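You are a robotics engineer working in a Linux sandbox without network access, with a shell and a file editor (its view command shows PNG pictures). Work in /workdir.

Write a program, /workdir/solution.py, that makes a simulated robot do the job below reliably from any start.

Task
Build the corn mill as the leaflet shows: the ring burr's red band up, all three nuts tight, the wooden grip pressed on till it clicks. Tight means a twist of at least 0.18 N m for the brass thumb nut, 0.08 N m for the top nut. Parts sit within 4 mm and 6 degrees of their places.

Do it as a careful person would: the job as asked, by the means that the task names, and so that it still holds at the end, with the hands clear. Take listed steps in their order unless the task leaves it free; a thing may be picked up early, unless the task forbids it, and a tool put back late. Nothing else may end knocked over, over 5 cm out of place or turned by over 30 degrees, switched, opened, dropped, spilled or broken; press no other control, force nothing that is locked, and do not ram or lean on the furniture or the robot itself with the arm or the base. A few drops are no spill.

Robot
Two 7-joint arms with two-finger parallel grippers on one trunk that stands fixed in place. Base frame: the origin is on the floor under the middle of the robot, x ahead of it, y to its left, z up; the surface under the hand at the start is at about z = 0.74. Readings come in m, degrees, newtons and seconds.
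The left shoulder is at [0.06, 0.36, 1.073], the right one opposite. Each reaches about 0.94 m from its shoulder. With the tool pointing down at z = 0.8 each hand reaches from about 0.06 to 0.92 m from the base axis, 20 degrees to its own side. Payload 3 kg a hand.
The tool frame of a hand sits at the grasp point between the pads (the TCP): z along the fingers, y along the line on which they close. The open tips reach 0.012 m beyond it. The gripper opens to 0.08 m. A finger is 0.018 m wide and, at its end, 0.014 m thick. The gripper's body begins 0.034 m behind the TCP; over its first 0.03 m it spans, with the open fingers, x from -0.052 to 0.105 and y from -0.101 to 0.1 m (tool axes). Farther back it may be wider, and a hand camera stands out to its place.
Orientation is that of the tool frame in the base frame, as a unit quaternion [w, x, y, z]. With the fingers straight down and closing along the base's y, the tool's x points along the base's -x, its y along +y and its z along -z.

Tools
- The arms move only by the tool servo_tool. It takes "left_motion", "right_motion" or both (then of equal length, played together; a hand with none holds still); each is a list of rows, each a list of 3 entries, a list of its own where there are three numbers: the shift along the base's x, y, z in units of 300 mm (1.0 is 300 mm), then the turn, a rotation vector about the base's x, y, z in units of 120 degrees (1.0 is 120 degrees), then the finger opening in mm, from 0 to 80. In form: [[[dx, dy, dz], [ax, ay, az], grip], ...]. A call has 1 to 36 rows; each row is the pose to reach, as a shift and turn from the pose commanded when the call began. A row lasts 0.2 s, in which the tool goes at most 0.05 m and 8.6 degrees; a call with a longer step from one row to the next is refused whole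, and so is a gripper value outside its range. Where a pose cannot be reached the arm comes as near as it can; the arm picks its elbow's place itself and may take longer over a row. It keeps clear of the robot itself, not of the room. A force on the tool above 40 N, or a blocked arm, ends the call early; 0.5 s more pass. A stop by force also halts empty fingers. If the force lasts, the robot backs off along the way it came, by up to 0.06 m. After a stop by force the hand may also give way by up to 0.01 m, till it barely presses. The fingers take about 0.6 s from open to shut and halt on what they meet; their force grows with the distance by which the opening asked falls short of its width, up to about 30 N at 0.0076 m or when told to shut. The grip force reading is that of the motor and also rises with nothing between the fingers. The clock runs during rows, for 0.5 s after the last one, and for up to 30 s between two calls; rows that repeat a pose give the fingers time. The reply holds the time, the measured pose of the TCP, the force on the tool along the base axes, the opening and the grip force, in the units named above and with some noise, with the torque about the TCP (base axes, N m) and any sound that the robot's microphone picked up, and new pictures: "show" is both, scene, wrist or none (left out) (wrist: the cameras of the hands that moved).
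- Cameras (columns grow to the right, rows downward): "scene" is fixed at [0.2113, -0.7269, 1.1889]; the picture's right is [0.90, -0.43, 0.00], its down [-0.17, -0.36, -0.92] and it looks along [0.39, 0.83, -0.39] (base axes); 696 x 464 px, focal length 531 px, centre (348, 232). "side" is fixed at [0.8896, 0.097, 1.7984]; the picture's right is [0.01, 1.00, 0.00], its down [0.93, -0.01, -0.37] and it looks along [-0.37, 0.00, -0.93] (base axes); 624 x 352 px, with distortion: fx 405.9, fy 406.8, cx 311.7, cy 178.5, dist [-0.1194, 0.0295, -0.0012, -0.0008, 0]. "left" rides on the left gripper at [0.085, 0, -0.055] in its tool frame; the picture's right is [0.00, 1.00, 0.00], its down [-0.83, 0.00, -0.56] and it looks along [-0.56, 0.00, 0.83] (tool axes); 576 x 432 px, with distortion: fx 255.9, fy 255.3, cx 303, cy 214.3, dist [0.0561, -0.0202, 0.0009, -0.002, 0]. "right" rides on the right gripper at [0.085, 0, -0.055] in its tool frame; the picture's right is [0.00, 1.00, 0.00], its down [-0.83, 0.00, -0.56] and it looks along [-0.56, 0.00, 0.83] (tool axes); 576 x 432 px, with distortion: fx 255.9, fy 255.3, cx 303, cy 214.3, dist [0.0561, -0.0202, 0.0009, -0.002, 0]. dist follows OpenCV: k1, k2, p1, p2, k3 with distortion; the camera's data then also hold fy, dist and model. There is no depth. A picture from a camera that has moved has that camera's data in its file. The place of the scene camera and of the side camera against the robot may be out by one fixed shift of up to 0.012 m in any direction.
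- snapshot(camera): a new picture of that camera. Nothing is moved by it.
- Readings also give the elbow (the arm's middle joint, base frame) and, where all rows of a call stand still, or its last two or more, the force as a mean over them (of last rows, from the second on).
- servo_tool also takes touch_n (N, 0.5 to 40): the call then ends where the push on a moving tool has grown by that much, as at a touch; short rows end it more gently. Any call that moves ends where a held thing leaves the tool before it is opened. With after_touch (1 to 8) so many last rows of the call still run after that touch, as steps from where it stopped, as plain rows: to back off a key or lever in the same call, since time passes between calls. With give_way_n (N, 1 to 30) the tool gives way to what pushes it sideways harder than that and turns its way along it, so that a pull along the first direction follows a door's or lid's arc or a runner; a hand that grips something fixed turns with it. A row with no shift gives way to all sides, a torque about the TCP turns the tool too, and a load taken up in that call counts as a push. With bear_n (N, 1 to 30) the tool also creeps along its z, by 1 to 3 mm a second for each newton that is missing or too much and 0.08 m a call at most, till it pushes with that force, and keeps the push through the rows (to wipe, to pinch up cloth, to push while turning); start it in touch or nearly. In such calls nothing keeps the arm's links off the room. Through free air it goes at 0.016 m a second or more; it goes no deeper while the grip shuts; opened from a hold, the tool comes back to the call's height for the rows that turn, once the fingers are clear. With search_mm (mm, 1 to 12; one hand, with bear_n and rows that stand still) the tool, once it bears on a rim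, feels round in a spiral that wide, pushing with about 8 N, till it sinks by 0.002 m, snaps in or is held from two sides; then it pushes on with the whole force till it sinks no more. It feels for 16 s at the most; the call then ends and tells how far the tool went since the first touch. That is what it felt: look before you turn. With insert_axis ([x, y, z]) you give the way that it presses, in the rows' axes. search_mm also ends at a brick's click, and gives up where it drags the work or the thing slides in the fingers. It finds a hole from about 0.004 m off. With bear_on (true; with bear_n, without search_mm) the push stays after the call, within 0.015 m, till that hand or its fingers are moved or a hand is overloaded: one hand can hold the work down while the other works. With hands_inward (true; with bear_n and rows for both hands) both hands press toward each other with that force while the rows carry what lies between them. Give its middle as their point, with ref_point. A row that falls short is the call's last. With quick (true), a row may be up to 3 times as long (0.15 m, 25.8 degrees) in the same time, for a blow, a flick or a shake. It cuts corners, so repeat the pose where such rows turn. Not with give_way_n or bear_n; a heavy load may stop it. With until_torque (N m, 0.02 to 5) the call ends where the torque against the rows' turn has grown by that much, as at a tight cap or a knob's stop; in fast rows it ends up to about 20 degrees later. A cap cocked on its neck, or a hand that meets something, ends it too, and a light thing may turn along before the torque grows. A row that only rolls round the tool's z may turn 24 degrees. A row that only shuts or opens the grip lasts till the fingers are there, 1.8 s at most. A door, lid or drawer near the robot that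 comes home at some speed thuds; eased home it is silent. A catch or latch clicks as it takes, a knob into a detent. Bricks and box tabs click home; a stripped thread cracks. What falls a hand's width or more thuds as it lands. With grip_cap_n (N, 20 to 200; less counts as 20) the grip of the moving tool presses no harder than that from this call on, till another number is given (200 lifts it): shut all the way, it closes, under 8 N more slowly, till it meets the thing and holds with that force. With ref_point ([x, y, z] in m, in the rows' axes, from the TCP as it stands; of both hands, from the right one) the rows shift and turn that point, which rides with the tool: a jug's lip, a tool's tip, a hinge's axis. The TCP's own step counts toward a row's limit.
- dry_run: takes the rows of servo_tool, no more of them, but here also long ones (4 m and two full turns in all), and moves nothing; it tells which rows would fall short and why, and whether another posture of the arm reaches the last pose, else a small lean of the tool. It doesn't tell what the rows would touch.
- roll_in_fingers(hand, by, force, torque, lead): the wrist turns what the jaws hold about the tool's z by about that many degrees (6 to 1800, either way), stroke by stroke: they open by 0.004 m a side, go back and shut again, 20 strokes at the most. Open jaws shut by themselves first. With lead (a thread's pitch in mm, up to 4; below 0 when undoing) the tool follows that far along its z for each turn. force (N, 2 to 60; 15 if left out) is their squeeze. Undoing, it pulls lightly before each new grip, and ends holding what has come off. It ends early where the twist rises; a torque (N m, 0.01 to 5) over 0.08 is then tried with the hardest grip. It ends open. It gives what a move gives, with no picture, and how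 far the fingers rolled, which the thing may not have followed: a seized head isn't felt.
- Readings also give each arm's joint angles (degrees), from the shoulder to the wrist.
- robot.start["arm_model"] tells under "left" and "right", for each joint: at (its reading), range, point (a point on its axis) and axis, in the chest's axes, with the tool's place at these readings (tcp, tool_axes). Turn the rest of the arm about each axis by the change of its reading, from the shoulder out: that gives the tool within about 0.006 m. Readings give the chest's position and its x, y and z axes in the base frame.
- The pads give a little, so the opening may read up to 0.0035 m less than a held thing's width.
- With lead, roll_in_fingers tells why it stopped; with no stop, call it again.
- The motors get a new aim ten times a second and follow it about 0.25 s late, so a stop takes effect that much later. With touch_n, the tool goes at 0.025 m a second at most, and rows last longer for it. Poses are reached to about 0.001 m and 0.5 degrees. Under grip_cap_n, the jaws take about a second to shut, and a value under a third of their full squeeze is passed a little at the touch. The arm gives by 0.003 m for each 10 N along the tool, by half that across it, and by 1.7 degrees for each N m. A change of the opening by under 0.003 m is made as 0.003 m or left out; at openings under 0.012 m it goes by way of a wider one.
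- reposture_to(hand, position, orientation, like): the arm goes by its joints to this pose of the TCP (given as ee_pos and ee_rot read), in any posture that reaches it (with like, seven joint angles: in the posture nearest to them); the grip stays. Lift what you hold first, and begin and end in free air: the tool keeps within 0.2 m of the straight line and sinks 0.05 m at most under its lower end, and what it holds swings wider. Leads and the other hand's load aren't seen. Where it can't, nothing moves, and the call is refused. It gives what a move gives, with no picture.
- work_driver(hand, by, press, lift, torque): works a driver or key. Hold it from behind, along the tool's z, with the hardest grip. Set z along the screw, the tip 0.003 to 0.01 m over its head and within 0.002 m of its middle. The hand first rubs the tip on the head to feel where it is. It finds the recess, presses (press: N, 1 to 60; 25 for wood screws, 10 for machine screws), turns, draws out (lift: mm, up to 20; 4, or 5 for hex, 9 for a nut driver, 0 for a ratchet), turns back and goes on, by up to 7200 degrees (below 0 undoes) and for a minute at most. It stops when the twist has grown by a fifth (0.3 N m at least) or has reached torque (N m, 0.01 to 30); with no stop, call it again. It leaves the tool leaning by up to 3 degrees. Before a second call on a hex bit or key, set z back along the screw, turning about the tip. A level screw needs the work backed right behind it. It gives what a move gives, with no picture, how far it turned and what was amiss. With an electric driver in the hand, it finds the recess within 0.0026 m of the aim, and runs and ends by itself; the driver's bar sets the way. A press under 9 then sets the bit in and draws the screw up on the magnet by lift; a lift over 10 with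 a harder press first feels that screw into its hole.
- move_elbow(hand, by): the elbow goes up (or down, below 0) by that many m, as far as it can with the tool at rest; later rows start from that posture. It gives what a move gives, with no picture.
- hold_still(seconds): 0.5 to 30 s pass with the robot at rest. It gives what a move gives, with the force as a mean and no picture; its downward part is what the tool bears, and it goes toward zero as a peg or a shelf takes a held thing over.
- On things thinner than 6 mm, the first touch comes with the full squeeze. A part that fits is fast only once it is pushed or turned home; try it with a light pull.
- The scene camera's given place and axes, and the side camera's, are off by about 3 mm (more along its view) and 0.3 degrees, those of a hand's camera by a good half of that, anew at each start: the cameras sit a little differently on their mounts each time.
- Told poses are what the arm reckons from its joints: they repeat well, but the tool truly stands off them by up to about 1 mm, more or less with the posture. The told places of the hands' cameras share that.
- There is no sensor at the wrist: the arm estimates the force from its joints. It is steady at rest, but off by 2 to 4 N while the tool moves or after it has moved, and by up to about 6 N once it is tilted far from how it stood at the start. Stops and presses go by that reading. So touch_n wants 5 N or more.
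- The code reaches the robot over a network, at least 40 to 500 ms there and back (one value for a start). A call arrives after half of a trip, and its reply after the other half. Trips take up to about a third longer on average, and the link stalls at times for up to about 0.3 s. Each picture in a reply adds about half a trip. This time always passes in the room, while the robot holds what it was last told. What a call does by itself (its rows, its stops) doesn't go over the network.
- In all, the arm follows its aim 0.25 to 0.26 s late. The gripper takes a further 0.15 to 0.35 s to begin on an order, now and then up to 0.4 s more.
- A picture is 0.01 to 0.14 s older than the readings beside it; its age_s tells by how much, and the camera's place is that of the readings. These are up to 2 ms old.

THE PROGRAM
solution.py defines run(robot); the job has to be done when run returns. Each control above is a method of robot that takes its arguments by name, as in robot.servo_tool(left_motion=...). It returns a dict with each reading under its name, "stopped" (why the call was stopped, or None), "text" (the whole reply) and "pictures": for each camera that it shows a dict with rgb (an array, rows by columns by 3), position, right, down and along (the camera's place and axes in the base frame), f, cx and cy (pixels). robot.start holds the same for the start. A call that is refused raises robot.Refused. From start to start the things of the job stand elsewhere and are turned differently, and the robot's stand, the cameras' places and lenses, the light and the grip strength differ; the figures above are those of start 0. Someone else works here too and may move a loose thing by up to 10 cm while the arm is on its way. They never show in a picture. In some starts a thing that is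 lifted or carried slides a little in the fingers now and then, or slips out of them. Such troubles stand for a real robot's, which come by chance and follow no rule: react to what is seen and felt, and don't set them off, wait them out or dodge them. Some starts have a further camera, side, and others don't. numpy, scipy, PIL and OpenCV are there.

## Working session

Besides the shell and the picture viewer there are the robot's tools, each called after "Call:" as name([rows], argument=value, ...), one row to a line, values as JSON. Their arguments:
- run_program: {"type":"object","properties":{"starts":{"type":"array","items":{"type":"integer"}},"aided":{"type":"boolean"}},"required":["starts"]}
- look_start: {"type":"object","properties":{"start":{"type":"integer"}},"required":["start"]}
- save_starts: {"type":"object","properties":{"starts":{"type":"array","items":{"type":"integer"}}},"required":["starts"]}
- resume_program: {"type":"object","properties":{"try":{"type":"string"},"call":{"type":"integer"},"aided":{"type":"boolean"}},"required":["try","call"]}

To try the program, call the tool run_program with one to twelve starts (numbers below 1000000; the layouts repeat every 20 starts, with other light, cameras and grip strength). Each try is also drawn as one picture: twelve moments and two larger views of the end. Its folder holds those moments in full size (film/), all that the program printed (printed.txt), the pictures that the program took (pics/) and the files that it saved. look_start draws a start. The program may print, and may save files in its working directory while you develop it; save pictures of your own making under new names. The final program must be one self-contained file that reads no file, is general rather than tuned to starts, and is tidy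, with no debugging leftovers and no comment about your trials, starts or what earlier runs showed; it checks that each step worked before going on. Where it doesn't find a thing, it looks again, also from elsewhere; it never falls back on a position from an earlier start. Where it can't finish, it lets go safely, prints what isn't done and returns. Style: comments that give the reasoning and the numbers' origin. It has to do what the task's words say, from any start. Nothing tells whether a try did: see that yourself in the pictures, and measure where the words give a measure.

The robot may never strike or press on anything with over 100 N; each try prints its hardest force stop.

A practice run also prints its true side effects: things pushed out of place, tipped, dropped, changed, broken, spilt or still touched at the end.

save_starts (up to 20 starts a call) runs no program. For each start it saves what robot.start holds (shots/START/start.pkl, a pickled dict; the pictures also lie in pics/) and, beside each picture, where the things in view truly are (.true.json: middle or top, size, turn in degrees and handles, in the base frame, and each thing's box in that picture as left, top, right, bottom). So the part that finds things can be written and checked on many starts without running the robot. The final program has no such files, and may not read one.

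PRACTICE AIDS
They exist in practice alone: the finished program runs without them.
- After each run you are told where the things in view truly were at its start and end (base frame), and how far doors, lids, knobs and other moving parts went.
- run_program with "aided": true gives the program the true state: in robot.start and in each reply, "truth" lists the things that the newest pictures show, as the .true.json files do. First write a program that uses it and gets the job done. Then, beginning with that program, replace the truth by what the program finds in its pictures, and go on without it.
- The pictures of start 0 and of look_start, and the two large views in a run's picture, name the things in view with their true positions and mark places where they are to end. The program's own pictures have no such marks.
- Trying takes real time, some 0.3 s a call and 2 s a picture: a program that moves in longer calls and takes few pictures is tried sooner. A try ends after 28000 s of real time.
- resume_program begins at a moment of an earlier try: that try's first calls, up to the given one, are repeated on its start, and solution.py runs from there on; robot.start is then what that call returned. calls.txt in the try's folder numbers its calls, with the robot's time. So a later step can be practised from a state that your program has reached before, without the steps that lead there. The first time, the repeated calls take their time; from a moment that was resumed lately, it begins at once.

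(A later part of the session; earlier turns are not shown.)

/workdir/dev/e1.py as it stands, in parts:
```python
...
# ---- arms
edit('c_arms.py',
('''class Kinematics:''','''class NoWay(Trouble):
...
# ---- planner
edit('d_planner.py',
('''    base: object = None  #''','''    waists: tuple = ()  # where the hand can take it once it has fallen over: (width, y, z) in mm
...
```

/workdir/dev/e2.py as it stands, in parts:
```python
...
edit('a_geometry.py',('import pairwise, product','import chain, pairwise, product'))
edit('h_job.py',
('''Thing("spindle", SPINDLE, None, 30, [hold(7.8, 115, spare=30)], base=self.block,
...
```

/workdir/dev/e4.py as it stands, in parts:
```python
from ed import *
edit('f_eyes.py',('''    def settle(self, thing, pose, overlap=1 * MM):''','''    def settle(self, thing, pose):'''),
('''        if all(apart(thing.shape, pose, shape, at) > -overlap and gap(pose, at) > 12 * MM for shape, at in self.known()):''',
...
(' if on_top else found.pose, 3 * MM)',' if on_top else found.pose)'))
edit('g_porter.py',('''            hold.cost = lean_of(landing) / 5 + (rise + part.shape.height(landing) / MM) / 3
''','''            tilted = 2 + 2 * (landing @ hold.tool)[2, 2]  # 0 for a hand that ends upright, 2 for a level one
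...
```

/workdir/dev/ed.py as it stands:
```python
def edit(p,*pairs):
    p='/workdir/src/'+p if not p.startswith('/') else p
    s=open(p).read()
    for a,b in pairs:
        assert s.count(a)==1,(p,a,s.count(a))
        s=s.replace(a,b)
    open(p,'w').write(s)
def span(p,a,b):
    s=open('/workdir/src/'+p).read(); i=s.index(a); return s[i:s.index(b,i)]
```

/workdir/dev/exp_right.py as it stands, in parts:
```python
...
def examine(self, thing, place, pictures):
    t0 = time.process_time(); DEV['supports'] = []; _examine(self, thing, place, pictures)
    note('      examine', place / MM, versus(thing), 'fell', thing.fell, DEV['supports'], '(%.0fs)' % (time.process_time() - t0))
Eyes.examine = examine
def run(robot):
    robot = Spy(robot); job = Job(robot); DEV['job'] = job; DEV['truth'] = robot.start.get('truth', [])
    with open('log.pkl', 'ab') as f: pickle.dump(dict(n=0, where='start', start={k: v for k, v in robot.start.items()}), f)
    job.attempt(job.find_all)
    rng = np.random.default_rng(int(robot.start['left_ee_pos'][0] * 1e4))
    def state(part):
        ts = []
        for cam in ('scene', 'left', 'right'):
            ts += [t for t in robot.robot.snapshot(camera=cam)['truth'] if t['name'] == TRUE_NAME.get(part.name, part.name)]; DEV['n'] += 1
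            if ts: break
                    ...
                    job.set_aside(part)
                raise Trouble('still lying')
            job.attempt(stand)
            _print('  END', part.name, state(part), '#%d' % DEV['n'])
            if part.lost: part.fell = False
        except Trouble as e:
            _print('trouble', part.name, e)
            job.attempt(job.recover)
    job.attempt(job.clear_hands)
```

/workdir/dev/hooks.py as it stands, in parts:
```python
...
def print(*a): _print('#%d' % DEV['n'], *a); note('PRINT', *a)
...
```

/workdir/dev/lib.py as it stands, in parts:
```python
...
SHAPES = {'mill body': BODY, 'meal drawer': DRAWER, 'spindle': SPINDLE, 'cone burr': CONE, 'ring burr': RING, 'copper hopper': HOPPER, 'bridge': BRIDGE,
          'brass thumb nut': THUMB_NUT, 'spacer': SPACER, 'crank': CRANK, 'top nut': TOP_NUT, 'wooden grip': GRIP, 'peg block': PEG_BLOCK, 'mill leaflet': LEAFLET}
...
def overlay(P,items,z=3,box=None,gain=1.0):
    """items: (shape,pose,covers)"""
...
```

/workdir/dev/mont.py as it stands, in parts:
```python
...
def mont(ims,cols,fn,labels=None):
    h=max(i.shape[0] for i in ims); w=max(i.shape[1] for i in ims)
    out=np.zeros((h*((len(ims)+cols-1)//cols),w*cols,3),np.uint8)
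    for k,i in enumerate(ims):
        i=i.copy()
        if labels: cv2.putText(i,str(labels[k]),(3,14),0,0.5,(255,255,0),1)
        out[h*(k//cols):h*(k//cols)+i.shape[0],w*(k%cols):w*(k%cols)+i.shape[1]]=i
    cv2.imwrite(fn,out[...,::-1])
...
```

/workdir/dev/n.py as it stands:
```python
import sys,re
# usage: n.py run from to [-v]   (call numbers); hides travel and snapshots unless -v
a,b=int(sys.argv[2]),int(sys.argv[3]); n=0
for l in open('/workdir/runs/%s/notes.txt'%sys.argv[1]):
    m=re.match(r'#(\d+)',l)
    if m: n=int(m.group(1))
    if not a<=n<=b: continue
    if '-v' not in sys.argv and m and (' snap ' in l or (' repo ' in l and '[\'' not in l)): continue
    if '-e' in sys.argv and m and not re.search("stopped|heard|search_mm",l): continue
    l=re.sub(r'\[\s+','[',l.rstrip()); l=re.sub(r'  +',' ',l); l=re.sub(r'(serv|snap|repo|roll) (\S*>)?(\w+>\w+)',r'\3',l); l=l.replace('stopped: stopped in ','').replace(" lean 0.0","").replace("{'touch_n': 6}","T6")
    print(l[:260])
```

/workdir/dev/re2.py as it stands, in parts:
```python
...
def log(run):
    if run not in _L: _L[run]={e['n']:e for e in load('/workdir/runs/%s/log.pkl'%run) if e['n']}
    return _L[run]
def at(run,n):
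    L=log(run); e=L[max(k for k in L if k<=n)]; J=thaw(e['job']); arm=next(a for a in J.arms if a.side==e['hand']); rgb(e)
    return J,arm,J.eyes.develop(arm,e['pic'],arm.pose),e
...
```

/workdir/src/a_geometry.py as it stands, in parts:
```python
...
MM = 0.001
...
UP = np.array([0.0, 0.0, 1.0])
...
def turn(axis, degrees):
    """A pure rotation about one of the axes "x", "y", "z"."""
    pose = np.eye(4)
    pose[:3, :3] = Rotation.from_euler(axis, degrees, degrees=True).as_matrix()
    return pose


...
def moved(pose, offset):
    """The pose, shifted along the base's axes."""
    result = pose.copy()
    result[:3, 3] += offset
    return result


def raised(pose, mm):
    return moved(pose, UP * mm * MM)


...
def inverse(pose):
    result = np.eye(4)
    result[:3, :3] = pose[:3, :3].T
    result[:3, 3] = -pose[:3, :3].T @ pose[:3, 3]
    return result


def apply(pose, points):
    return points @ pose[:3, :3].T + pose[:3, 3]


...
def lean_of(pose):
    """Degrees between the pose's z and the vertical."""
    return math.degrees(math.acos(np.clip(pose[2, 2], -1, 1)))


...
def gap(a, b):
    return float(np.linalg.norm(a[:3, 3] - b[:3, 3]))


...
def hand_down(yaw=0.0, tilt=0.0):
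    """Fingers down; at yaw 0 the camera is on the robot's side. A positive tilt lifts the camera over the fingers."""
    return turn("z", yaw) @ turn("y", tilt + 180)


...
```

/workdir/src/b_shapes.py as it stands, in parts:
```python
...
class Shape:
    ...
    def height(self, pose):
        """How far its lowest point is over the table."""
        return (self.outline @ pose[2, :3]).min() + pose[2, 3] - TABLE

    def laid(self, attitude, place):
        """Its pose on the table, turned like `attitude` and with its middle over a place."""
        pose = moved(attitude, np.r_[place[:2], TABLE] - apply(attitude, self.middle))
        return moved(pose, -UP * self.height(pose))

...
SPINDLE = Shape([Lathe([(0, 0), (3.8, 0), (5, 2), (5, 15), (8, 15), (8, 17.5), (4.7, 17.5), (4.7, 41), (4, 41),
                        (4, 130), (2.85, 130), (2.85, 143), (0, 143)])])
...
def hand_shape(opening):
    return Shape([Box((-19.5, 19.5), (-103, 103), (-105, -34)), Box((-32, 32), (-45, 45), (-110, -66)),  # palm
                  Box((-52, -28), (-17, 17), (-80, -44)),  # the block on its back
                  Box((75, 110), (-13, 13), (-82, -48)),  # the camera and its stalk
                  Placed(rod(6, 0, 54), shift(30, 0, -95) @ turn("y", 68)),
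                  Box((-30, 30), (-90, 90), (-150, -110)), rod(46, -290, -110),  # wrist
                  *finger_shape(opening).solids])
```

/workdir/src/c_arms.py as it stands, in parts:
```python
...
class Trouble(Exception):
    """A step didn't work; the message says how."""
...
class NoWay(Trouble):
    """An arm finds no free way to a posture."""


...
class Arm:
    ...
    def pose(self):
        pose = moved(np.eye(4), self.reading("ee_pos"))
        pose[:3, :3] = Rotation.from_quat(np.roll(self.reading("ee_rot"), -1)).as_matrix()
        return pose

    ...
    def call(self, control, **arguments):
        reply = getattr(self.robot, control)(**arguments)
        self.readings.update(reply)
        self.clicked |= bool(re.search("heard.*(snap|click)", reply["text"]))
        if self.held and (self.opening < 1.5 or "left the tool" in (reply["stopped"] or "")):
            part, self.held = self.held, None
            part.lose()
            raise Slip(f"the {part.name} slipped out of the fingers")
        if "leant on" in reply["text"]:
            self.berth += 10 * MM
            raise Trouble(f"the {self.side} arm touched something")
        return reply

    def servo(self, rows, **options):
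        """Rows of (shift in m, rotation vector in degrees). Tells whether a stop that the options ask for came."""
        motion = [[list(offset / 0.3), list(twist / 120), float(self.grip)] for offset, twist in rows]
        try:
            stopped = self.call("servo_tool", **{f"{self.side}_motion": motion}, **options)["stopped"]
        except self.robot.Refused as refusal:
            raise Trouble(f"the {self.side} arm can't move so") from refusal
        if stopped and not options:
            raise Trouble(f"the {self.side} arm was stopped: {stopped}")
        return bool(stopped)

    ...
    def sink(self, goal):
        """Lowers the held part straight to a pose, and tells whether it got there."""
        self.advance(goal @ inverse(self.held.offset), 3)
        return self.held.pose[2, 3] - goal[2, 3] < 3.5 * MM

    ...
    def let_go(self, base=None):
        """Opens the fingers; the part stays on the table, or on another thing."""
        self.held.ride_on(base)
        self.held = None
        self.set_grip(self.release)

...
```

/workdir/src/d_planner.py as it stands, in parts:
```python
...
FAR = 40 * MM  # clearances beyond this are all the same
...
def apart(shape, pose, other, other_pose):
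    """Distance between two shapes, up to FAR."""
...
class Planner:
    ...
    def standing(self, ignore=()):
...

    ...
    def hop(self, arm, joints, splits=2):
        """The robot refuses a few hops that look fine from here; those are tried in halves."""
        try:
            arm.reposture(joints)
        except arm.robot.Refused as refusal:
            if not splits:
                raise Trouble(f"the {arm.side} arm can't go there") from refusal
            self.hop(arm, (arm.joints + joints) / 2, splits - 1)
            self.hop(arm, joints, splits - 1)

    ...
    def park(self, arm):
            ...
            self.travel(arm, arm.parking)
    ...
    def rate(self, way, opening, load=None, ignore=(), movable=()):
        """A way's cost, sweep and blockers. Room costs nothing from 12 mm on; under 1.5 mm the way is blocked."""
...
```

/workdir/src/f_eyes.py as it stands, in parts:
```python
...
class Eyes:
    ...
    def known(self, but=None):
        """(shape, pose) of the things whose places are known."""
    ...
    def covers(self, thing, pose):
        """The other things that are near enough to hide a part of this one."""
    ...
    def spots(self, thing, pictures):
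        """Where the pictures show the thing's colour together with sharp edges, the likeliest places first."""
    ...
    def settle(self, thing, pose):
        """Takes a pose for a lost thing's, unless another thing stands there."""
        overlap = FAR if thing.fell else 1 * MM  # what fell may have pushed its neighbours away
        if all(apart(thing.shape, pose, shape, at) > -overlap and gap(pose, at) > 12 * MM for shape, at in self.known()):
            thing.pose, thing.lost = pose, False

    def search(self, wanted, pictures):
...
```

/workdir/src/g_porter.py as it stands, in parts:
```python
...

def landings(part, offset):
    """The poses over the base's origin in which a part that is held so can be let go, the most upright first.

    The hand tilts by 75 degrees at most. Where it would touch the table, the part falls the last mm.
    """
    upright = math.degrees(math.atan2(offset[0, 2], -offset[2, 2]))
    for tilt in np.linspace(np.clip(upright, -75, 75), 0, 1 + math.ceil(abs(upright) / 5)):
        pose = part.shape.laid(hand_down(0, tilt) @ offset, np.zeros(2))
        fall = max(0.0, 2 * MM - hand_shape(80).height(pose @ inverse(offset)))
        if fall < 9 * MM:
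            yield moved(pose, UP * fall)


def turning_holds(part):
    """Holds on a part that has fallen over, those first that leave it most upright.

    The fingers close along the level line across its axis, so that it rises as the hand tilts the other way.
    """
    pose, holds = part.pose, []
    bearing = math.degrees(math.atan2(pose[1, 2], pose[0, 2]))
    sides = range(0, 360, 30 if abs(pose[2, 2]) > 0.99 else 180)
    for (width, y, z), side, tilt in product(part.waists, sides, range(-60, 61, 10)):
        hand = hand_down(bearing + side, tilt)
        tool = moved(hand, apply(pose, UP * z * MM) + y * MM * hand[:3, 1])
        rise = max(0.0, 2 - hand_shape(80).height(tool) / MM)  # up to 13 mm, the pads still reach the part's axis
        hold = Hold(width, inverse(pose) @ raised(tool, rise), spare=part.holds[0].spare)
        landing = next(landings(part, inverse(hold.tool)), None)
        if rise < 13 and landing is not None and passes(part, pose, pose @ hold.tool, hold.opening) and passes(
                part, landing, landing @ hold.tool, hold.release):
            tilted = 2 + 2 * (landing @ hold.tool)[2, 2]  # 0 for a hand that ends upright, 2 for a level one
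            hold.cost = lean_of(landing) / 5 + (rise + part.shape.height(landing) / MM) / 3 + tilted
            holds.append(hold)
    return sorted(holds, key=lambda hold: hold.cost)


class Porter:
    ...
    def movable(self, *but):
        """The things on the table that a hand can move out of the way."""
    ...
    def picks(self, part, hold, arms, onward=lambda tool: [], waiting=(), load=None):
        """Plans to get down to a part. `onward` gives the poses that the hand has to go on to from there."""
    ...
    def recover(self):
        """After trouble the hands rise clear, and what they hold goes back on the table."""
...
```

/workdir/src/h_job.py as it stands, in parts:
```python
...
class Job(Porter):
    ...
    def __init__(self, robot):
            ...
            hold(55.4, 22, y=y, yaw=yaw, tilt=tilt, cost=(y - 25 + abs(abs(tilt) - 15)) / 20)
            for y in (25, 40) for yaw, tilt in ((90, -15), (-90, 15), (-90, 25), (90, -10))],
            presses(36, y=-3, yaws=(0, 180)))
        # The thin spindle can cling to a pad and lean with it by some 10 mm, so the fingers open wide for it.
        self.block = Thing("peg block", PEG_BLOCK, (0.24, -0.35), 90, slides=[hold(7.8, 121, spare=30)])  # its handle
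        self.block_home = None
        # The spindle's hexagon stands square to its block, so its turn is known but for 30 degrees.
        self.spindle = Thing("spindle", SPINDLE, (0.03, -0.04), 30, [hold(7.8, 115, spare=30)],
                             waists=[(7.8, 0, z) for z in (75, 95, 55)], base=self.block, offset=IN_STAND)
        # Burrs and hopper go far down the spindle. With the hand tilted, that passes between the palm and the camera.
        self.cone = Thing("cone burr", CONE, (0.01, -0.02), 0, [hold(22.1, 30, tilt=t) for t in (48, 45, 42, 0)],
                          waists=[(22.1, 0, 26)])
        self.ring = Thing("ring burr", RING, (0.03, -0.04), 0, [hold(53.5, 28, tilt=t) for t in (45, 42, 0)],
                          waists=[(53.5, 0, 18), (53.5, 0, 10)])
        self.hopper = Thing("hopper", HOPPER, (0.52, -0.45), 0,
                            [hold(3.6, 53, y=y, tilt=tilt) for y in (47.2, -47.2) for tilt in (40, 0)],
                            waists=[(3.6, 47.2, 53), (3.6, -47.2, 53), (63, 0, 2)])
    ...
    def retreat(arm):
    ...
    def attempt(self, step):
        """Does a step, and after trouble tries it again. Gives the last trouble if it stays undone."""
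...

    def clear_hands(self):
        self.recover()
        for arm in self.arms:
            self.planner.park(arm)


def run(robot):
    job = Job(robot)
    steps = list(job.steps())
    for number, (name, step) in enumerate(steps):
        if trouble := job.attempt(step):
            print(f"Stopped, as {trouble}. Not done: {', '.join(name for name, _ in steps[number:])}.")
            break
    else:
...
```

```bash
cd /workdir && python dev/n.py 027_start333 146 166 -v | cut -c1-200;  python dev/n.py 027_start333 183 240 -v | grep -vE "^#" | cut -c1-230 | head -20
```

```text
#146 t313 surround>set_grip l p[-362.0 -121.1 111.7] yaw -42 lean 47 F[-0.3 -1.5 1.4] w67.6
#147 t317 travel>reposture l p[-340.6 -15.1 79.3] yaw 69 lean 41 F[-0.4 -2.0 2.5] w67.6 q[-12 44 13 94 21 74 -51]
#148 t320 travel>reposture l p[-342.1 90.5 88.0] yaw -177 lean 45 F[0.9 -0.3 1.4] w67.6 q[-20 55 26 81 24 64 59]
#150 t322 surround>look l p[-342.1 90.5 88.0] yaw -177 lean 45 F[0.9 -0.3 1.4] w67.6 ['taken']
 confirm ring burr [-341.0 89.3 0.0] yaw -177.2 ERR[0.4 0.0 0.0] sup 0.69/324 (0.6s)
 confirm peg block [-228.0 66.0 0.0] yaw 174.8 ERR[0.1 -0.9 0.0] dyaw 0.0 sup 0.86/140 (0.1s)
 confirm cone burr [-153.4 107.9 0.0] yaw 107.8 ERR[1.1 -1.5 0.0] sup 0.58/131 (0.1s)
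#151 t325 surround>advance l p[-340.6 89.4 55.9] yaw -177 lean 45 F[-0.0 -1.6 2.1] w67.6 T6
#153 t326 surround>look l p[-340.7 89.6 56.1] yaw -177 lean 45 F[-0.1 -2.0 2.2] w67.6 ['taken']
 confirm ring burr [-341.2 89.4 0.0] yaw -177.2 ERR[0.2 0.1 0.0] sup 0.67/411 (0.5s)
 confirm peg block [-228.0 65.9 -0.0] yaw 174.8 ERR[0.1 -0.9 -0.0] dyaw -0.0 sup 0.86/170 (0.1s)
#154 t328 surround>advance l p[-341.4 88.5 31.4] yaw -177 lean 45 F[0.8 -1.4 2.4] w67.6 T6
#155 t329 pinch>surround l p[-341.6 89.9 28.3] yaw -177 lean 45 F[-0.3 -0.7 1.7] w67.6
#156 t331 pinch>set_grip l p[-341.6 90.0 28.3] yaw -177 lean 45 F[-0.1 -0.6 1.6] w53.6
#158 t332 take>look l p[-341.6 90.0 28.3] yaw -177 lean 45 F[-0.3 -0.8 2.1] w53.6 ['taken']
#159 t334 serv take l p[-341.6 89.6 88.9] yaw -177 lean 45 F[0.2 -2.2 -2.3] w53.6
#160 t337 travel>reposture l p[-359.3 91.7 111.9] yaw -169 lean 75 F[-0.4 -1.5 0.8] w13.7 q[-28 63 29 75 46 78 52] ['stopped (left hand): the held thing left the tool; the commanded pose is now the me
#161 t339 recover>set_grip l p[-359.0 91.7 111.2] yaw -169 lean 75 F[-0.7 -1.6 0.9] w28.1
#162 t344 serv recover l p[-358.8 91.6 229.3] yaw -169 lean 75 F[-0.4 -1.0 -0.2] w28.1 {'touch_n': 15}
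 PLAN spacer right hold 0 cost 0.1
#163 t348 surround>set_grip r p[702.2 -35.3 410.1] yaw 63 lean 0 F[-0.8 -1.1 1.7] w32.3
#164 t351 travel>reposture l p[-630.3 -463.8 409.8] yaw 153 lean 0 F[-0.9 0.1 0.8] w28.1 q[-52 -26 -2 133 -1 73 -9]
#165 t353 travel>reposture r p[471.2 159.6 262.8] yaw 122 lean 6 F[1.0 -0.5 2.0] w32.3 q[-27 2 8 127 -7 52 -28]
#166 t354 travel>reposture r p[118.7 98.3 76.4] yaw -177 lean 0 F[1.7 -0.5 1.2] w32.3 q[3 29 14 122 -13 31 -48]
 search ring burr LOST [-345.3 94.6 0.0] yaw -169.3 ERR[-173.3 -39.6 0.0]!!
 search spacer LOST [66.7 113.5 0.0] yaw -131.0 ERR[-19.4 7.7 4.0]!! truetilt 90
 search took 0s
 examine [747.8 100.3 749.5] spacer LOST [66.7 113.5 0.0] yaw -131.0 ERR[-19.4 7.7 4.0]!! truetilt 90 fell True ['0.24/208', '0.24/202', '0.28/177', '0.21/147', '0.22/146', '0.36/167', '0.25/156', '0.27/142', '0.25/161', '0.25/168
 examine [631.1 -154.3 749.5] spacer [92.3 97.1 9.9] yaw -83.0 lean 91.1 ERR[-0.1 -0.8 3.7]!! truetilt 90 fell True ['0.22/184', '0.25/176', '0.44/148', '0.57/145', '0.57/147', '0.56/142', '0.57/143', '0.56/142', '0.25/148', '0.28
PRINT Trouble: no hand gets at the spacer.
 search ring burr LOST [-345.3 94.6 0.0] yaw -169.3 ERR[-173.3 -39.6 0.0]!!
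 search took 0s
 examine [746.9 54.8 754.0] ring burr [-172.6 134.0 0.0] yaw 107.8 ERR[-0.6 -0.3 0.0] fell False ['0.58/531', '0.58/526', '0.58/523', '0.34/386', '0.31/461', '0.32/348', '0.26/370', '0.48/417', '0.59/435', '0.60/436'] (5s)
PRINT Trouble: no hand gets at the spacer.
PRINT Trouble: no hand gets at the spacer.
PRINT Trouble: no hand gets at the spacer.
PRINT Trouble: no hand gets at the spacer.
PRINT Trouble: no hand gets at the spacer.
```

```bash
cd /workdir/dev && cat > t1.py <<'E'
from re2 import *
J,arm,P,e=at('027_start333',236)
part=J.spacer; print(part.fell,part.lost,lean_of(part.pose))
H=turning_holds(part); print(len(H))
for h in H:
    tool=part.pose@h.tool; way=[raised(tool,60),raised(tool,28),tool]
    r=J.planner.rate(way,h.opening,None,[part],J.movable(part))
    print('%.1f'%h.cost,'tilt %.0f'%np.degrees(np.arcsin(tool[2,0])),r[0],[b.name for b in r[2]],[(t.name,round(apart(hand_shape(round(h.opening)),tool,t.shape,t.pose)/MM)) for t in J.planner.standing([part]) if apart(hand_shape(round(h.opening)),tool,t.shape,t.pose)<4*MM],len(J.picks(part,h,J.arms)))
E
python t1.py
```

```text
True False 91.12728359711461
18
6.2 tilt 50 inf [] [('mill body', -4), ('bridge', -5)] 0
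6.8 tilt -30 inf [] [('mill body', -12)] 0
7.8 tilt 40 inf [] [('mill body', -9)] 0
8.0 tilt -20 inf [] [('mill body', -13)] 0
9.3 tilt -10 inf [] [('mill body', -15)] 0
9.4 tilt 30 inf [] [('mill body', -12)] 0
11.0 tilt -0 inf [] [('mill body', -19)] 0
11.1 tilt 20 inf [] [('mill body', -13)] 0
13.3 tilt 10 inf [] [('mill body', -19)] 0
13.8 tilt 10 inf [] [('mill body', -15)] 0
15.5 tilt 20 inf [] [('mill body', -18), ('post', -10)] 0
15.8 tilt -0 inf [] [('mill body', -19)] 0
17.8 tilt 30 inf [] [('mill body', -20), ('post', -12)] 0
18.2 tilt -10 inf [] [('mill body', -19)] 0
19.6 tilt 40 inf [] [('mill body', -18), ('post', -14)] 0
20.6 tilt -20 inf [] [('mill body', -18), ('post', -10)] 0
21.9 tilt -30 inf [] [('mill body', -20), ('post', -12), ('thumb nut', 0)] 0
22.2 tilt 50 inf [] [('mill body', -23), ('post', -10), ('thumb nut', -2)] 0
```

```bash
cd /workdir/dev && cat > t2.py <<'E'
from re2 import *
ims=[]
for run,k0 in (('026_start330',0),('026_start331',0),('026_start331',3)):
    L=log(run); ns=[n for n,e in L.items() if 'seek_fallen' in e['where']]; n0=[n for n,e in L.items() if e['where'].endswith('find>view>look')][0]
    J,arm,P0,e=at(run,n0); pics=[at(run,n)[2] for n in ns[2*k0:2*k0+2]]
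    thing=J.spindle; sp=J.eyes.spots(thing,[P0]); F=[]
    m=J.eyes.merit
    J.eyes.merit=lambda t,f,p:(F.append((m(t,f,p),f)),F[-1][0])[1]
    J.eyes.examine(thing,sp[k0],pics+[P0]); F.sort(key=lambda x:-x[0]); f=F[0][1]
    print(run,sp[k0],['%.0f:%.2f/%.2f/%d'%(lean_of(g.pose),a,g.support,g.points) for a,g in F[:4]],apply(f.pose,SPINDLE.middle))
    ims+=[overlay(P,[(thing.shape,f.pose,J.eyes.covers(thing,f.pose))],z=450) for P in pics+[P0]]
mont(ims,3,'/workdir/v/a.png')
E
python t2.py
```

```text
026_start330 [0.41 0.12 0.75] ['87:0.39/0.39/378', '16:0.26/0.27/367', '72:0.22/0.36/384', '145:0.19/0.19/351'] [0.42 0.09 0.75]
026_start331 [0.54 0.08 0.75] ['95:0.34/0.34/350', '90:0.31/0.31/358', '72:0.20/0.35/305', '157:0.12/0.12/442'] [0.55 0.06 0.75]
026_start331 [ 0.63 -0.04  0.75] ['91:0.48/0.48/198', '93:0.45/0.47/193', '9:0.23/0.17/165', '160:0.21/0.21/334'] [ 0.66 -0.03  0.75]
```

View /workdir/v/a.png

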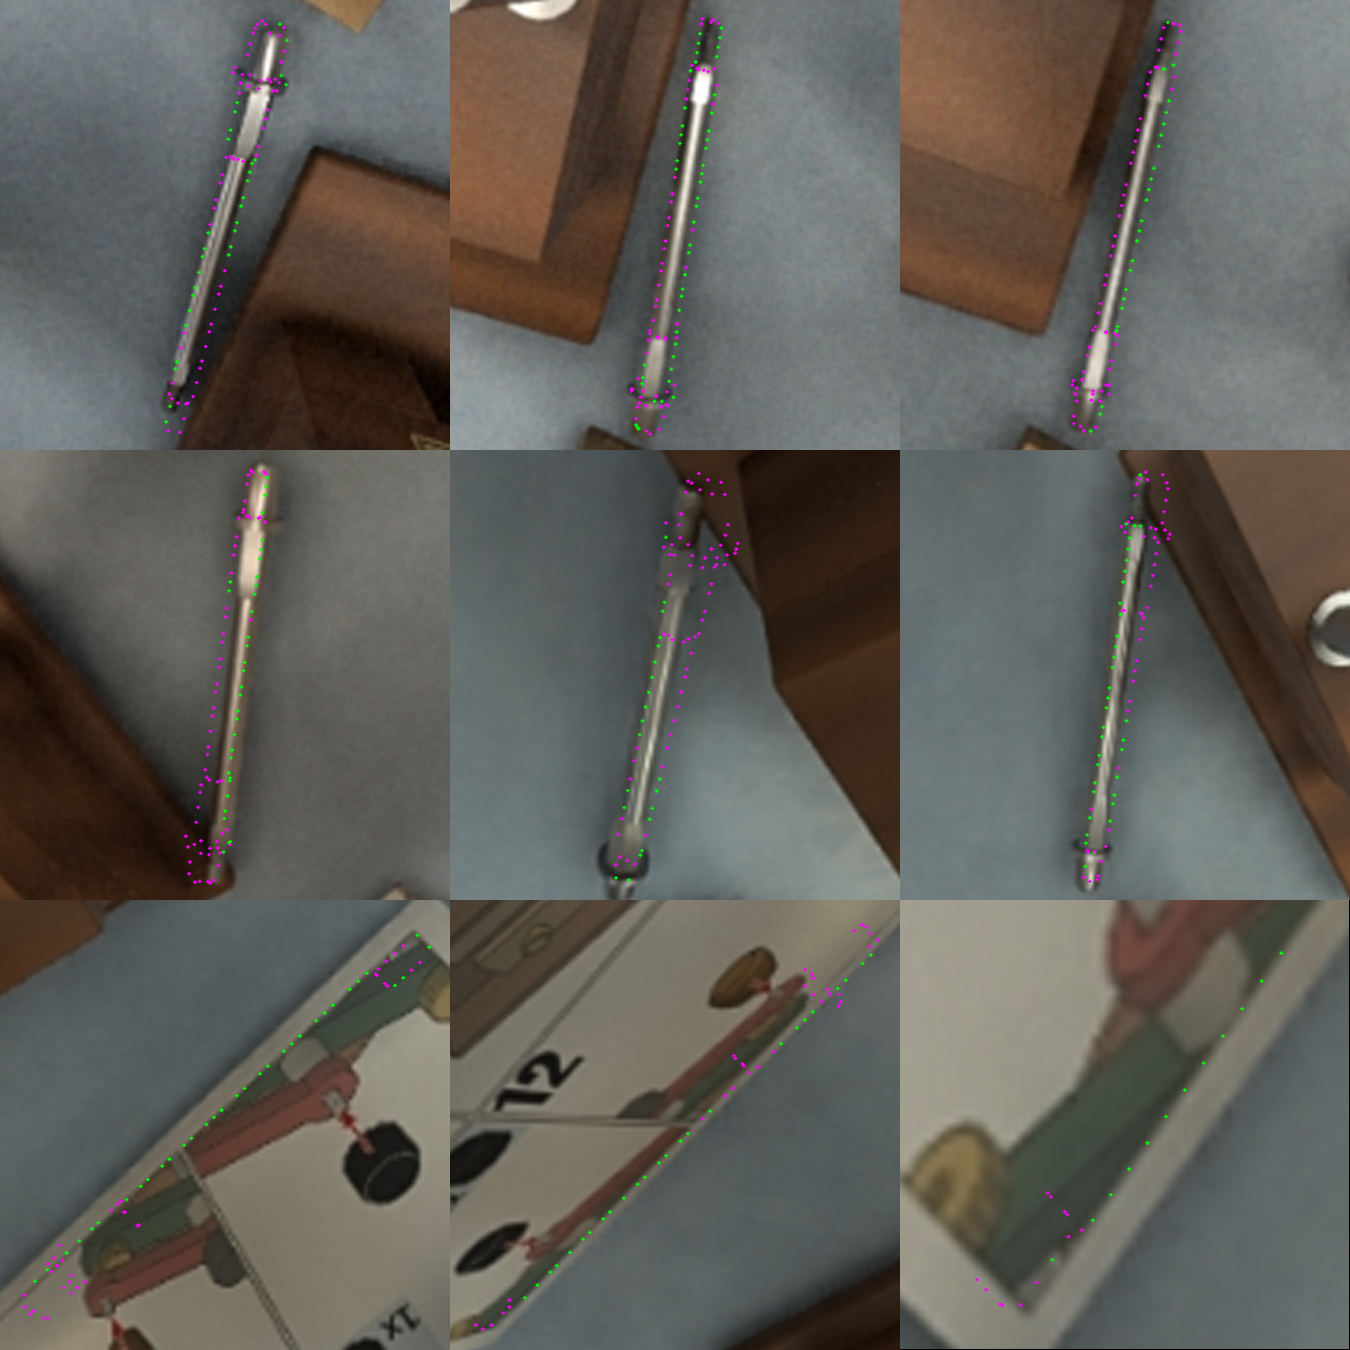

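```bash
cd /workdir/dev && cat > e5.py <<'E'
from ed import *
edit('f_eyes.py',('''        overlap = FAR if thing.fell else 1 * MM  # what fell may have pushed its neighbours away
        if all(apart(thing.shape, pose, shape, at) > -overlap and gap(pose, at) > 12 * MM for shape, at in self.known()):
            thing.pose, thing.lost = pose, False
''','''        for shape, at in self.known():
            # What fell leans on its neighbours, and may have pushed the light ones away.
            overlap = 1 * MM if not thing.fell else FAR if shape.radius < 0.1 else 4 * MM
            if apart(thing.shape, pose, shape, at) < -overlap or gap(pose, at) < 12 * MM:
                return
        thing.pose, thing.lost = pose, False
'''))
edit('g_porter.py',(span('g_porter.py','def turning_holds','        rise = max('),'''def turning_holds(part):
    """Holds on a part that has fallen over, those first that leave it most upright.

    The fingers close along the level line across its axis, so that it rises as the hand tilts the other way. Where
    there is no room for that, they take a short part by its ends, just to bring it into the open.
    """
    pose, shape, holds = part.pose, part.shape, []
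    bearing, steep = math.degrees(math.atan2(pose[1, 2], pose[0, 2])), abs(pose[2, 2])
    grasps = [(width, apply(pose, UP * z * MM) + y * MM * turn("z", bearing + side)[:3, 1], side)
              for width, y, z in part.waists for side in range(0, 360, 30 if steep > 0.99 else 180)]
    if steep < 0.35 and shape.high[2] < 40 * MM:
        near_top = apply(pose, shape.middle) + UP * (shape.high[0] - 8 * MM)
        grasps += [(shape.high[2] / MM, near_top, side) for side in (90, 270)]
    for (width, place, side), tilt in product(grasps, range(-60, 61, 10)):
        tool = moved(hand_down(bearing + side, tilt), place)
'''),
(span('g_porter.py','def landings','def turning_holds'),'''def landings(part, offset):
    """The poses over the base's origin in which a part that is held so can be let go, the most upright first.

    The hand tilts by 75 degrees at most. Where it would touch the table, the part falls the last mm.
    """
    upright = 0 if abs(offset[1, 2]) > 0.7 else math.degrees(math.atan2(offset[0, 2], -offset[2, 2]))
    for tilt in np.linspace(np.clip(upright, -75, 75), 0, 1 + math.ceil(abs(upright) / 5)):
        pose = part.shape.laid(hand_down(0, tilt) @ offset, np.zeros(2))
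        fall = max(0.0, 2 * MM - hand_shape(80).height(pose @ inverse(offset)))
        if fall < 9 * MM:
            yield moved(pose, UP * fall)


'''))
edit('h_job.py',('waists=[(7.8, 0, z) for z in (75, 95, 55)]','waists=[(7.8, 0, z) for z in (75, 55, 95, 115, 38)]'))
E
python e5.py && python t1.py && python - <<'E'
import sys; sys.path.insert(0,'/workdir/dev')
from lib import *
for n,s in SHAPES.items(): print(n,round(s.radius,3),end='; ')
E
```

```text
True False 91.12728359711461
36
6.2 tilt 50 inf [] [('mill body', -4), ('bridge', -5)] 0
6.8 tilt -30 inf [] [('mill body', -12)] 0
7.8 tilt 40 inf [] [('mill body', -9)] 0
8.0 tilt -20 inf [] [('mill body', -13)] 0
9.3 tilt -10 inf [] [('mill body', -15)] 0
9.4 tilt 30 inf [] [('mill body', -12)] 0
11.0 tilt -0 inf [] [('mill body', -19)] 0
11.1 tilt 20 inf [] [('mill body', -13)] 0
13.3 tilt 10 inf [] [('mill body', -19)] 0
13.8 tilt 10 inf [] [('mill body', -15)] 0
15.5 tilt 20 inf [] [('mill body', -18), ('post', -10)] 0
15.8 tilt -0 inf [] [('mill body', -19)] 0
17.8 tilt 30 inf [] [('mill body', -20), ('post', -12)] 0
18.2 tilt -10 inf [] [('mill body', -19)] 0
19.2 tilt -0 inf [] [('mill body', 1)] 0
19.2 tilt -0 inf [] [('mill body', -15)] 0
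19.6 tilt 40 inf [] [('mill body', -18), ('post', -14)] 0
19.6 tilt -10 1.5305039128992401 [] [] 2
19.6 tilt 10 inf [] [('mill body', -6)] 0
19.6 tilt -10 inf [] [('mill body', -16)] 0
19.6 tilt 10 inf [] [('mill body', -8)] 0
19.9 tilt -20 0.9960613785190625 [] [] 1
19.9 tilt 20 inf [] [('mill body', -14), ('post', 1)] 0
19.9 tilt -20 inf [] [('mill body', -17), ('post', 1)] 0
19.9 tilt 20 4.151470597071539 [] [('mill body', 3)] 1
20.0 tilt 50 1.6414480839048657 [] [] 1
20.0 tilt 50 inf [] [('mill body', -22), ('post', -35), ('post', -15)] 0
20.1 tilt 30 inf [] [('mill body', -19), ('post', -15)] 0
20.1 tilt 30 1.657671360492359 [] [] 1
20.1 tilt -30 1.657671360492359 [] [] 1
20.1 tilt -30 inf [] [('mill body', -19), ('post', -15)] 0
20.1 tilt 40 inf [] [('mill body', -22), ('post', 1), ('post', -18)] 0
20.1 tilt 40 2.0406128328499 [] [] 1
20.6 tilt -20 inf [] [('mill body', -18), ('post', -10)] 0
21.9 tilt -30 inf [] [('mill body', -20), ('post', -12), ('thumb nut', 0)] 0
22.2 tilt 50 inf [] [('mill body', -23), ('post', -10), ('thumb nut', -2)] 0
mill body 0.135; meal drawer 0.076; spindle 0.072; cone burr 0.029; ring burr 0.041; copper hopper 0.074; bridge 0.079; brass thumb nut 0.019; spacer 0.017; crank 0.053; top nut 0.021; wooden grip 0.026; peg block 0.044; mill leaflet 0.267; 
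```

```bash
cd /workdir/dev && cat > e6.py <<'E'
from ed import *
edit('c_arms.py',('''    """An arm finds no free way to a posture."""''','''    """There is no free way for a move, or the robot refuses it. Nothing has moved."""'''),
('''        reply = getattr(self.robot, control)(**arguments)
''','''        try:
            reply = getattr(self.robot, control)(**arguments)
        except self.robot.Refused as refusal:
            raise NoWay(f"the {self.side} arm can't move so") from refusal
'''),
('''        try:
            stopped = self.call("servo_tool", **{f"{self.side}_motion": motion}, **options)["stopped"]
        except self.robot.Refused as refusal:
            raise Trouble(f"the {self.side} arm can't move so") from refusal
''','''        stopped = self.call("servo_tool", **{f"{self.side}_motion": motion}, **options)["stopped"]
'''))
edit('d_planner.py',('''        except arm.robot.Refused as refusal:
            if not splits:
                raise Trouble(f"the {arm.side} arm can't go there") from refusal
''','''        except NoWay:
            if not splits:
                raise
'''))
edit('h_job.py',(span('h_job.py','    def clear_hands','\n\ndef run'),'''    def clear_hands(self):
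        """Whatever went before, the hands let go and leave. A part that finds no place is lowered till it rests."""
        for _ in range(3):
            with suppress(Trouble):
                self.recover()
        for arm in self.arms:
            with suppress(Trouble):
                if arm.held:
                    arm.sink(raised(arm.held.pose, -arm.held.shape.height(arm.held.pose) / MM))
                    arm.let_go()
                    self.retreat(arm)
                self.planner.park(arm)
'''),('    job.attempt(job.clear_hands)','    job.clear_hands()'))
E
python e6.py; sed -i 's/job.attempt(job.clear_hands)/job.clear_hands()/' hooks.py exp_right.py
python - <<'E'
s=open('/workdir/dev/exp_right.py').read(); i=s.index('def run(robot)')
h=open('/workdir/dev/hooks.py').read().replace('\ndef run(robot):',s[:i]+'\ndef run(robot):')
open('/workdir/dev/hooks.py','w').write(h); open('/workdir/dev/exp_right.py','w').write('\n'+s[i:])
E
cd .. && dev/build.sh dev && cd dev && (python mock.py 16 > /tmp/m1.txt 2>&1 & python mock.py 3 > /tmp/m2.txt 2>&1; wait); tail -5 /tmp/m1.txt /tmp/m2.txt
```

```text
2441 solution.py
tail: option used in invalid context -- 5
```

```bash
tail -n 5 /tmp/m1.txt | cut -c1-300; tail -n 5 /tmp/m2.txt | cut -c1-300; cat /workdir/dev/mock.py | head -90
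```

```text
16 sim 506 calls 302 cpu 114 >drawer:16 ASIDE:crank
3 sim 508 calls 303 cpu 115 >drawer:15 ASIDE:spacer bridge:r0+4
"""kinematic mock of the robot with stubbed eyes, for checking plans"""
import os
os.environ['OMP_NUM_THREADS']=os.environ['OPENBLAS_NUM_THREADS']='1'
from lib import *
import time,traceback
G=SOL
class Refused(Exception): pass
LAY=pickle.load(open('/workdir/dev/layouts.pkl','rb'))
NAME={'meal drawer':'drawer','copper hopper':'hopper','brass thumb nut':'thumb nut','wooden grip':'grip','mill leaflet':'leaflet'}
class Robot:
    def __init__(self,st):
        self.start=s=pickle.load(open('/workdir/shots/%d/start.pkl'%(st%20),'rb')); self.Refused=Refused; self.t=0; self.n=0
        self.K={h:Kinematics(s['arm_model'][h],np.array(s['chest position'])) for h in('left','right')}
        self.q={h:np.radians(s[h+'_joint angles']) for h in self.K}; self.w={h:0.08 for h in self.K}; self.job=None; self.worst={}
    def reply(self,text=''):
        r=dict(t=round(self.t,1),text=text,stopped=None,pictures={'left':None,'right':None,'scene':None}); self.n+=1
        for h in self.K:
            T=self.K[h].chain(self.q[h])[0][0]
            r.update({h+'_ee_pos':T[:3,3],h+'_ee_rot':np.roll(Rotation.from_matrix(T[:3,:3]).as_quat(),1),h+'_joint angles':np.degrees(self.q[h]),h+'_gripper_width':self.w[h],h+'_gripper_force':0,h+'_contact_force':[0,0,0],h+'_torque':[0,0,0]})
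        return r
    def where(self): return '>'.join(f.name for f in traceback.extract_stack() if '/src/' in f.filename and f.name not in('call','servo','attempt','move','put','run'))
    def check(self,h):
        J=self.job; arm=next(a for a in J.arms if a.side==h); T=self.K[h].chain(self.q[h])[0][0]
        d=J.planner.link_room(arm,self.q[h])[0]/MM
        if d<3: self.warn('links',d)
        for t in J.planner.standing([self.target]):
            d=apart(hand_shape(round(self.w[h]*1000)),T,t.shape,t.pose)/MM
            if d<1: self.warn('hand-'+t.name,d)
            if arm.held and t.root is not J.mill and t is not arm.held.stand:
                d=apart(arm.held.shape,T@arm.held.offset,t.shape,t.pose)/MM
                if d<1: self.warn('load-'+t.name,d)
    target=None
    def warn(self,what,d):
        k=(what,self.where(),self.target and self.target.name); self.worst[k]=min(self.worst.get(k,99),d)
    def snapshot(self,camera): self.t+=0.3; return self.reply()
    def hold_still(self,seconds): self.t+=seconds; return self.reply()
    def roll_in_fingers(self,**k): self.target.offset=shift(z=65); return self.reply('rose to the torque')
    def reposture_to(self,hand,position,orientation,like): self.q[hand]=np.radians(like); self.t+=2.5; return self.reply()
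    def servo_tool(self,**k):
        text='heard: snap' if k.get('bear_n') else ''
        for h in self.K:
            if h+'_motion' in k:
                T0=self.K[h].chain(self.q[h])[0][0]; last=(np.zeros(3),np.zeros(3))
                assert len(k[h+'_motion'])<=36
                for i,(d,a,g) in enumerate(k[h+'_motion']):
                    assert np.linalg.norm(np.array(d)-last[0])*.3<=0.05 and np.linalg.norm(np.array(a)-last[1])*120<=24.001; last=(d,a)
                    T=T0.copy(); T[:3,3]+=np.array(d)*.3; T[:3,:3]=Rotation.from_rotvec(np.array(a)*120,degrees=True).as_matrix()@T0[:3,:3]
                    q,ok=self.K[h].solve(T[None],self.q[h][None],8); self.q[h]=q[0]; self.t+=.2; self.w[h]=(g if g>0 else self.width)/1000
                    if not ok[0]: self.warn('reach',-gap(self.K[h].chain(q)[0][0],T)/MM)
                    if i%3==0 or i==len(k[h+'_motion'])-1: self.check(h)
        self.t+=.5
        return self.reply(text)
def mock(st,upto=99,verbose=False):
    r=Robot(st); J=Job(r); r.job=J; E=J.eyes; ev=[]
    def survey(leaflet,wall):
        L=list(LAY[st%20]); rng=np.random.default_rng(st)
        if st%20 in(3,13): L.append(('mill leaflet',[0.85,-0.059] if st%20==3 else [0.906,-0.11],0,-88 if st%20==3 else -97))
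        for n,c,z,y in L:
            if n=='spindle': continue
            t=next(t for t in J.things if t.name==NAME.get(n,n) and t.lost); t.pose=true_pose(dict(name=n,centre=c,yaw=y,foot_top_z=[.74])); t.lost=False
        back=leaflet.pose[0,3]+0.0965+0.14; E.table=np.array([[back-0.7,-0.6],[back,0.6]]); wall.pose=on_table(back,0); wall.lost=False
        for arm,sign in zip(J.arms,(1,-1)):
            tool=moved(hand_down(0,15),[0.56,0.22*sign,1.2])@shift(-85,0,55); J.planner.hop(arm,arm.kinematics.easiest(tool))
    J.survey=survey
    E.look=lambda arm:1
    for n in('confirm','review','measure_mill','measure_load','search'): setattr(E,n,lambda *a,**k:None)
    E.measure_pin=lambda *a:True
    E.measure=lambda thing,pose,*a:Fit(pose,1,100)
    E.measure_rise=lambda part,picture,way:Fit(raised(part.pose,4) if 'nut' in part.name and abs(way[2]-0.006)<1e-6 else J.drawer_at(-58) if part is J.drawer else part.pose,1,100)
    def crank(c,p):
        if r.target is J.top_nut and 'tighten' in r.where():
            J.top_nut.offset=shift(z=130); c.pose=spun(c.pose,-90,c.pose[:3,3])
        if 'point_crank' in r.where(): c.pose=J.mill.pose@shift(z=170)
        return True
    def hard(arm):
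        J.stroke(arm,170); return 0.12
    J.hard_stroke=hard
    E.measure_crank=crank
    s0=J.surround
    def surround(part,plan):
        r.target=part; r.width=plan.hold.width; option=plan.pick
        if verbose or option.cost>6 or plan.hold.cost>=3: ev.append('%s:%s%.0f+%.0f'%(part.name,option.arm.side[0],option.cost,plan.hold.cost))
        s0(part,plan)
    l0=J.slide
    def slide(part,plan): p=part.pose; l0(part,plan); ev.append('SLID %s %.0f'%(part.name,gap(p,part.pose)/MM))
    J.slide=slide
    J.surround=surround
    a0=J.set_aside
    def aside(part,*a,**k): ev.append('ASIDE:'+part.name); a0(part,*a,**k)
    J.set_aside=aside
```

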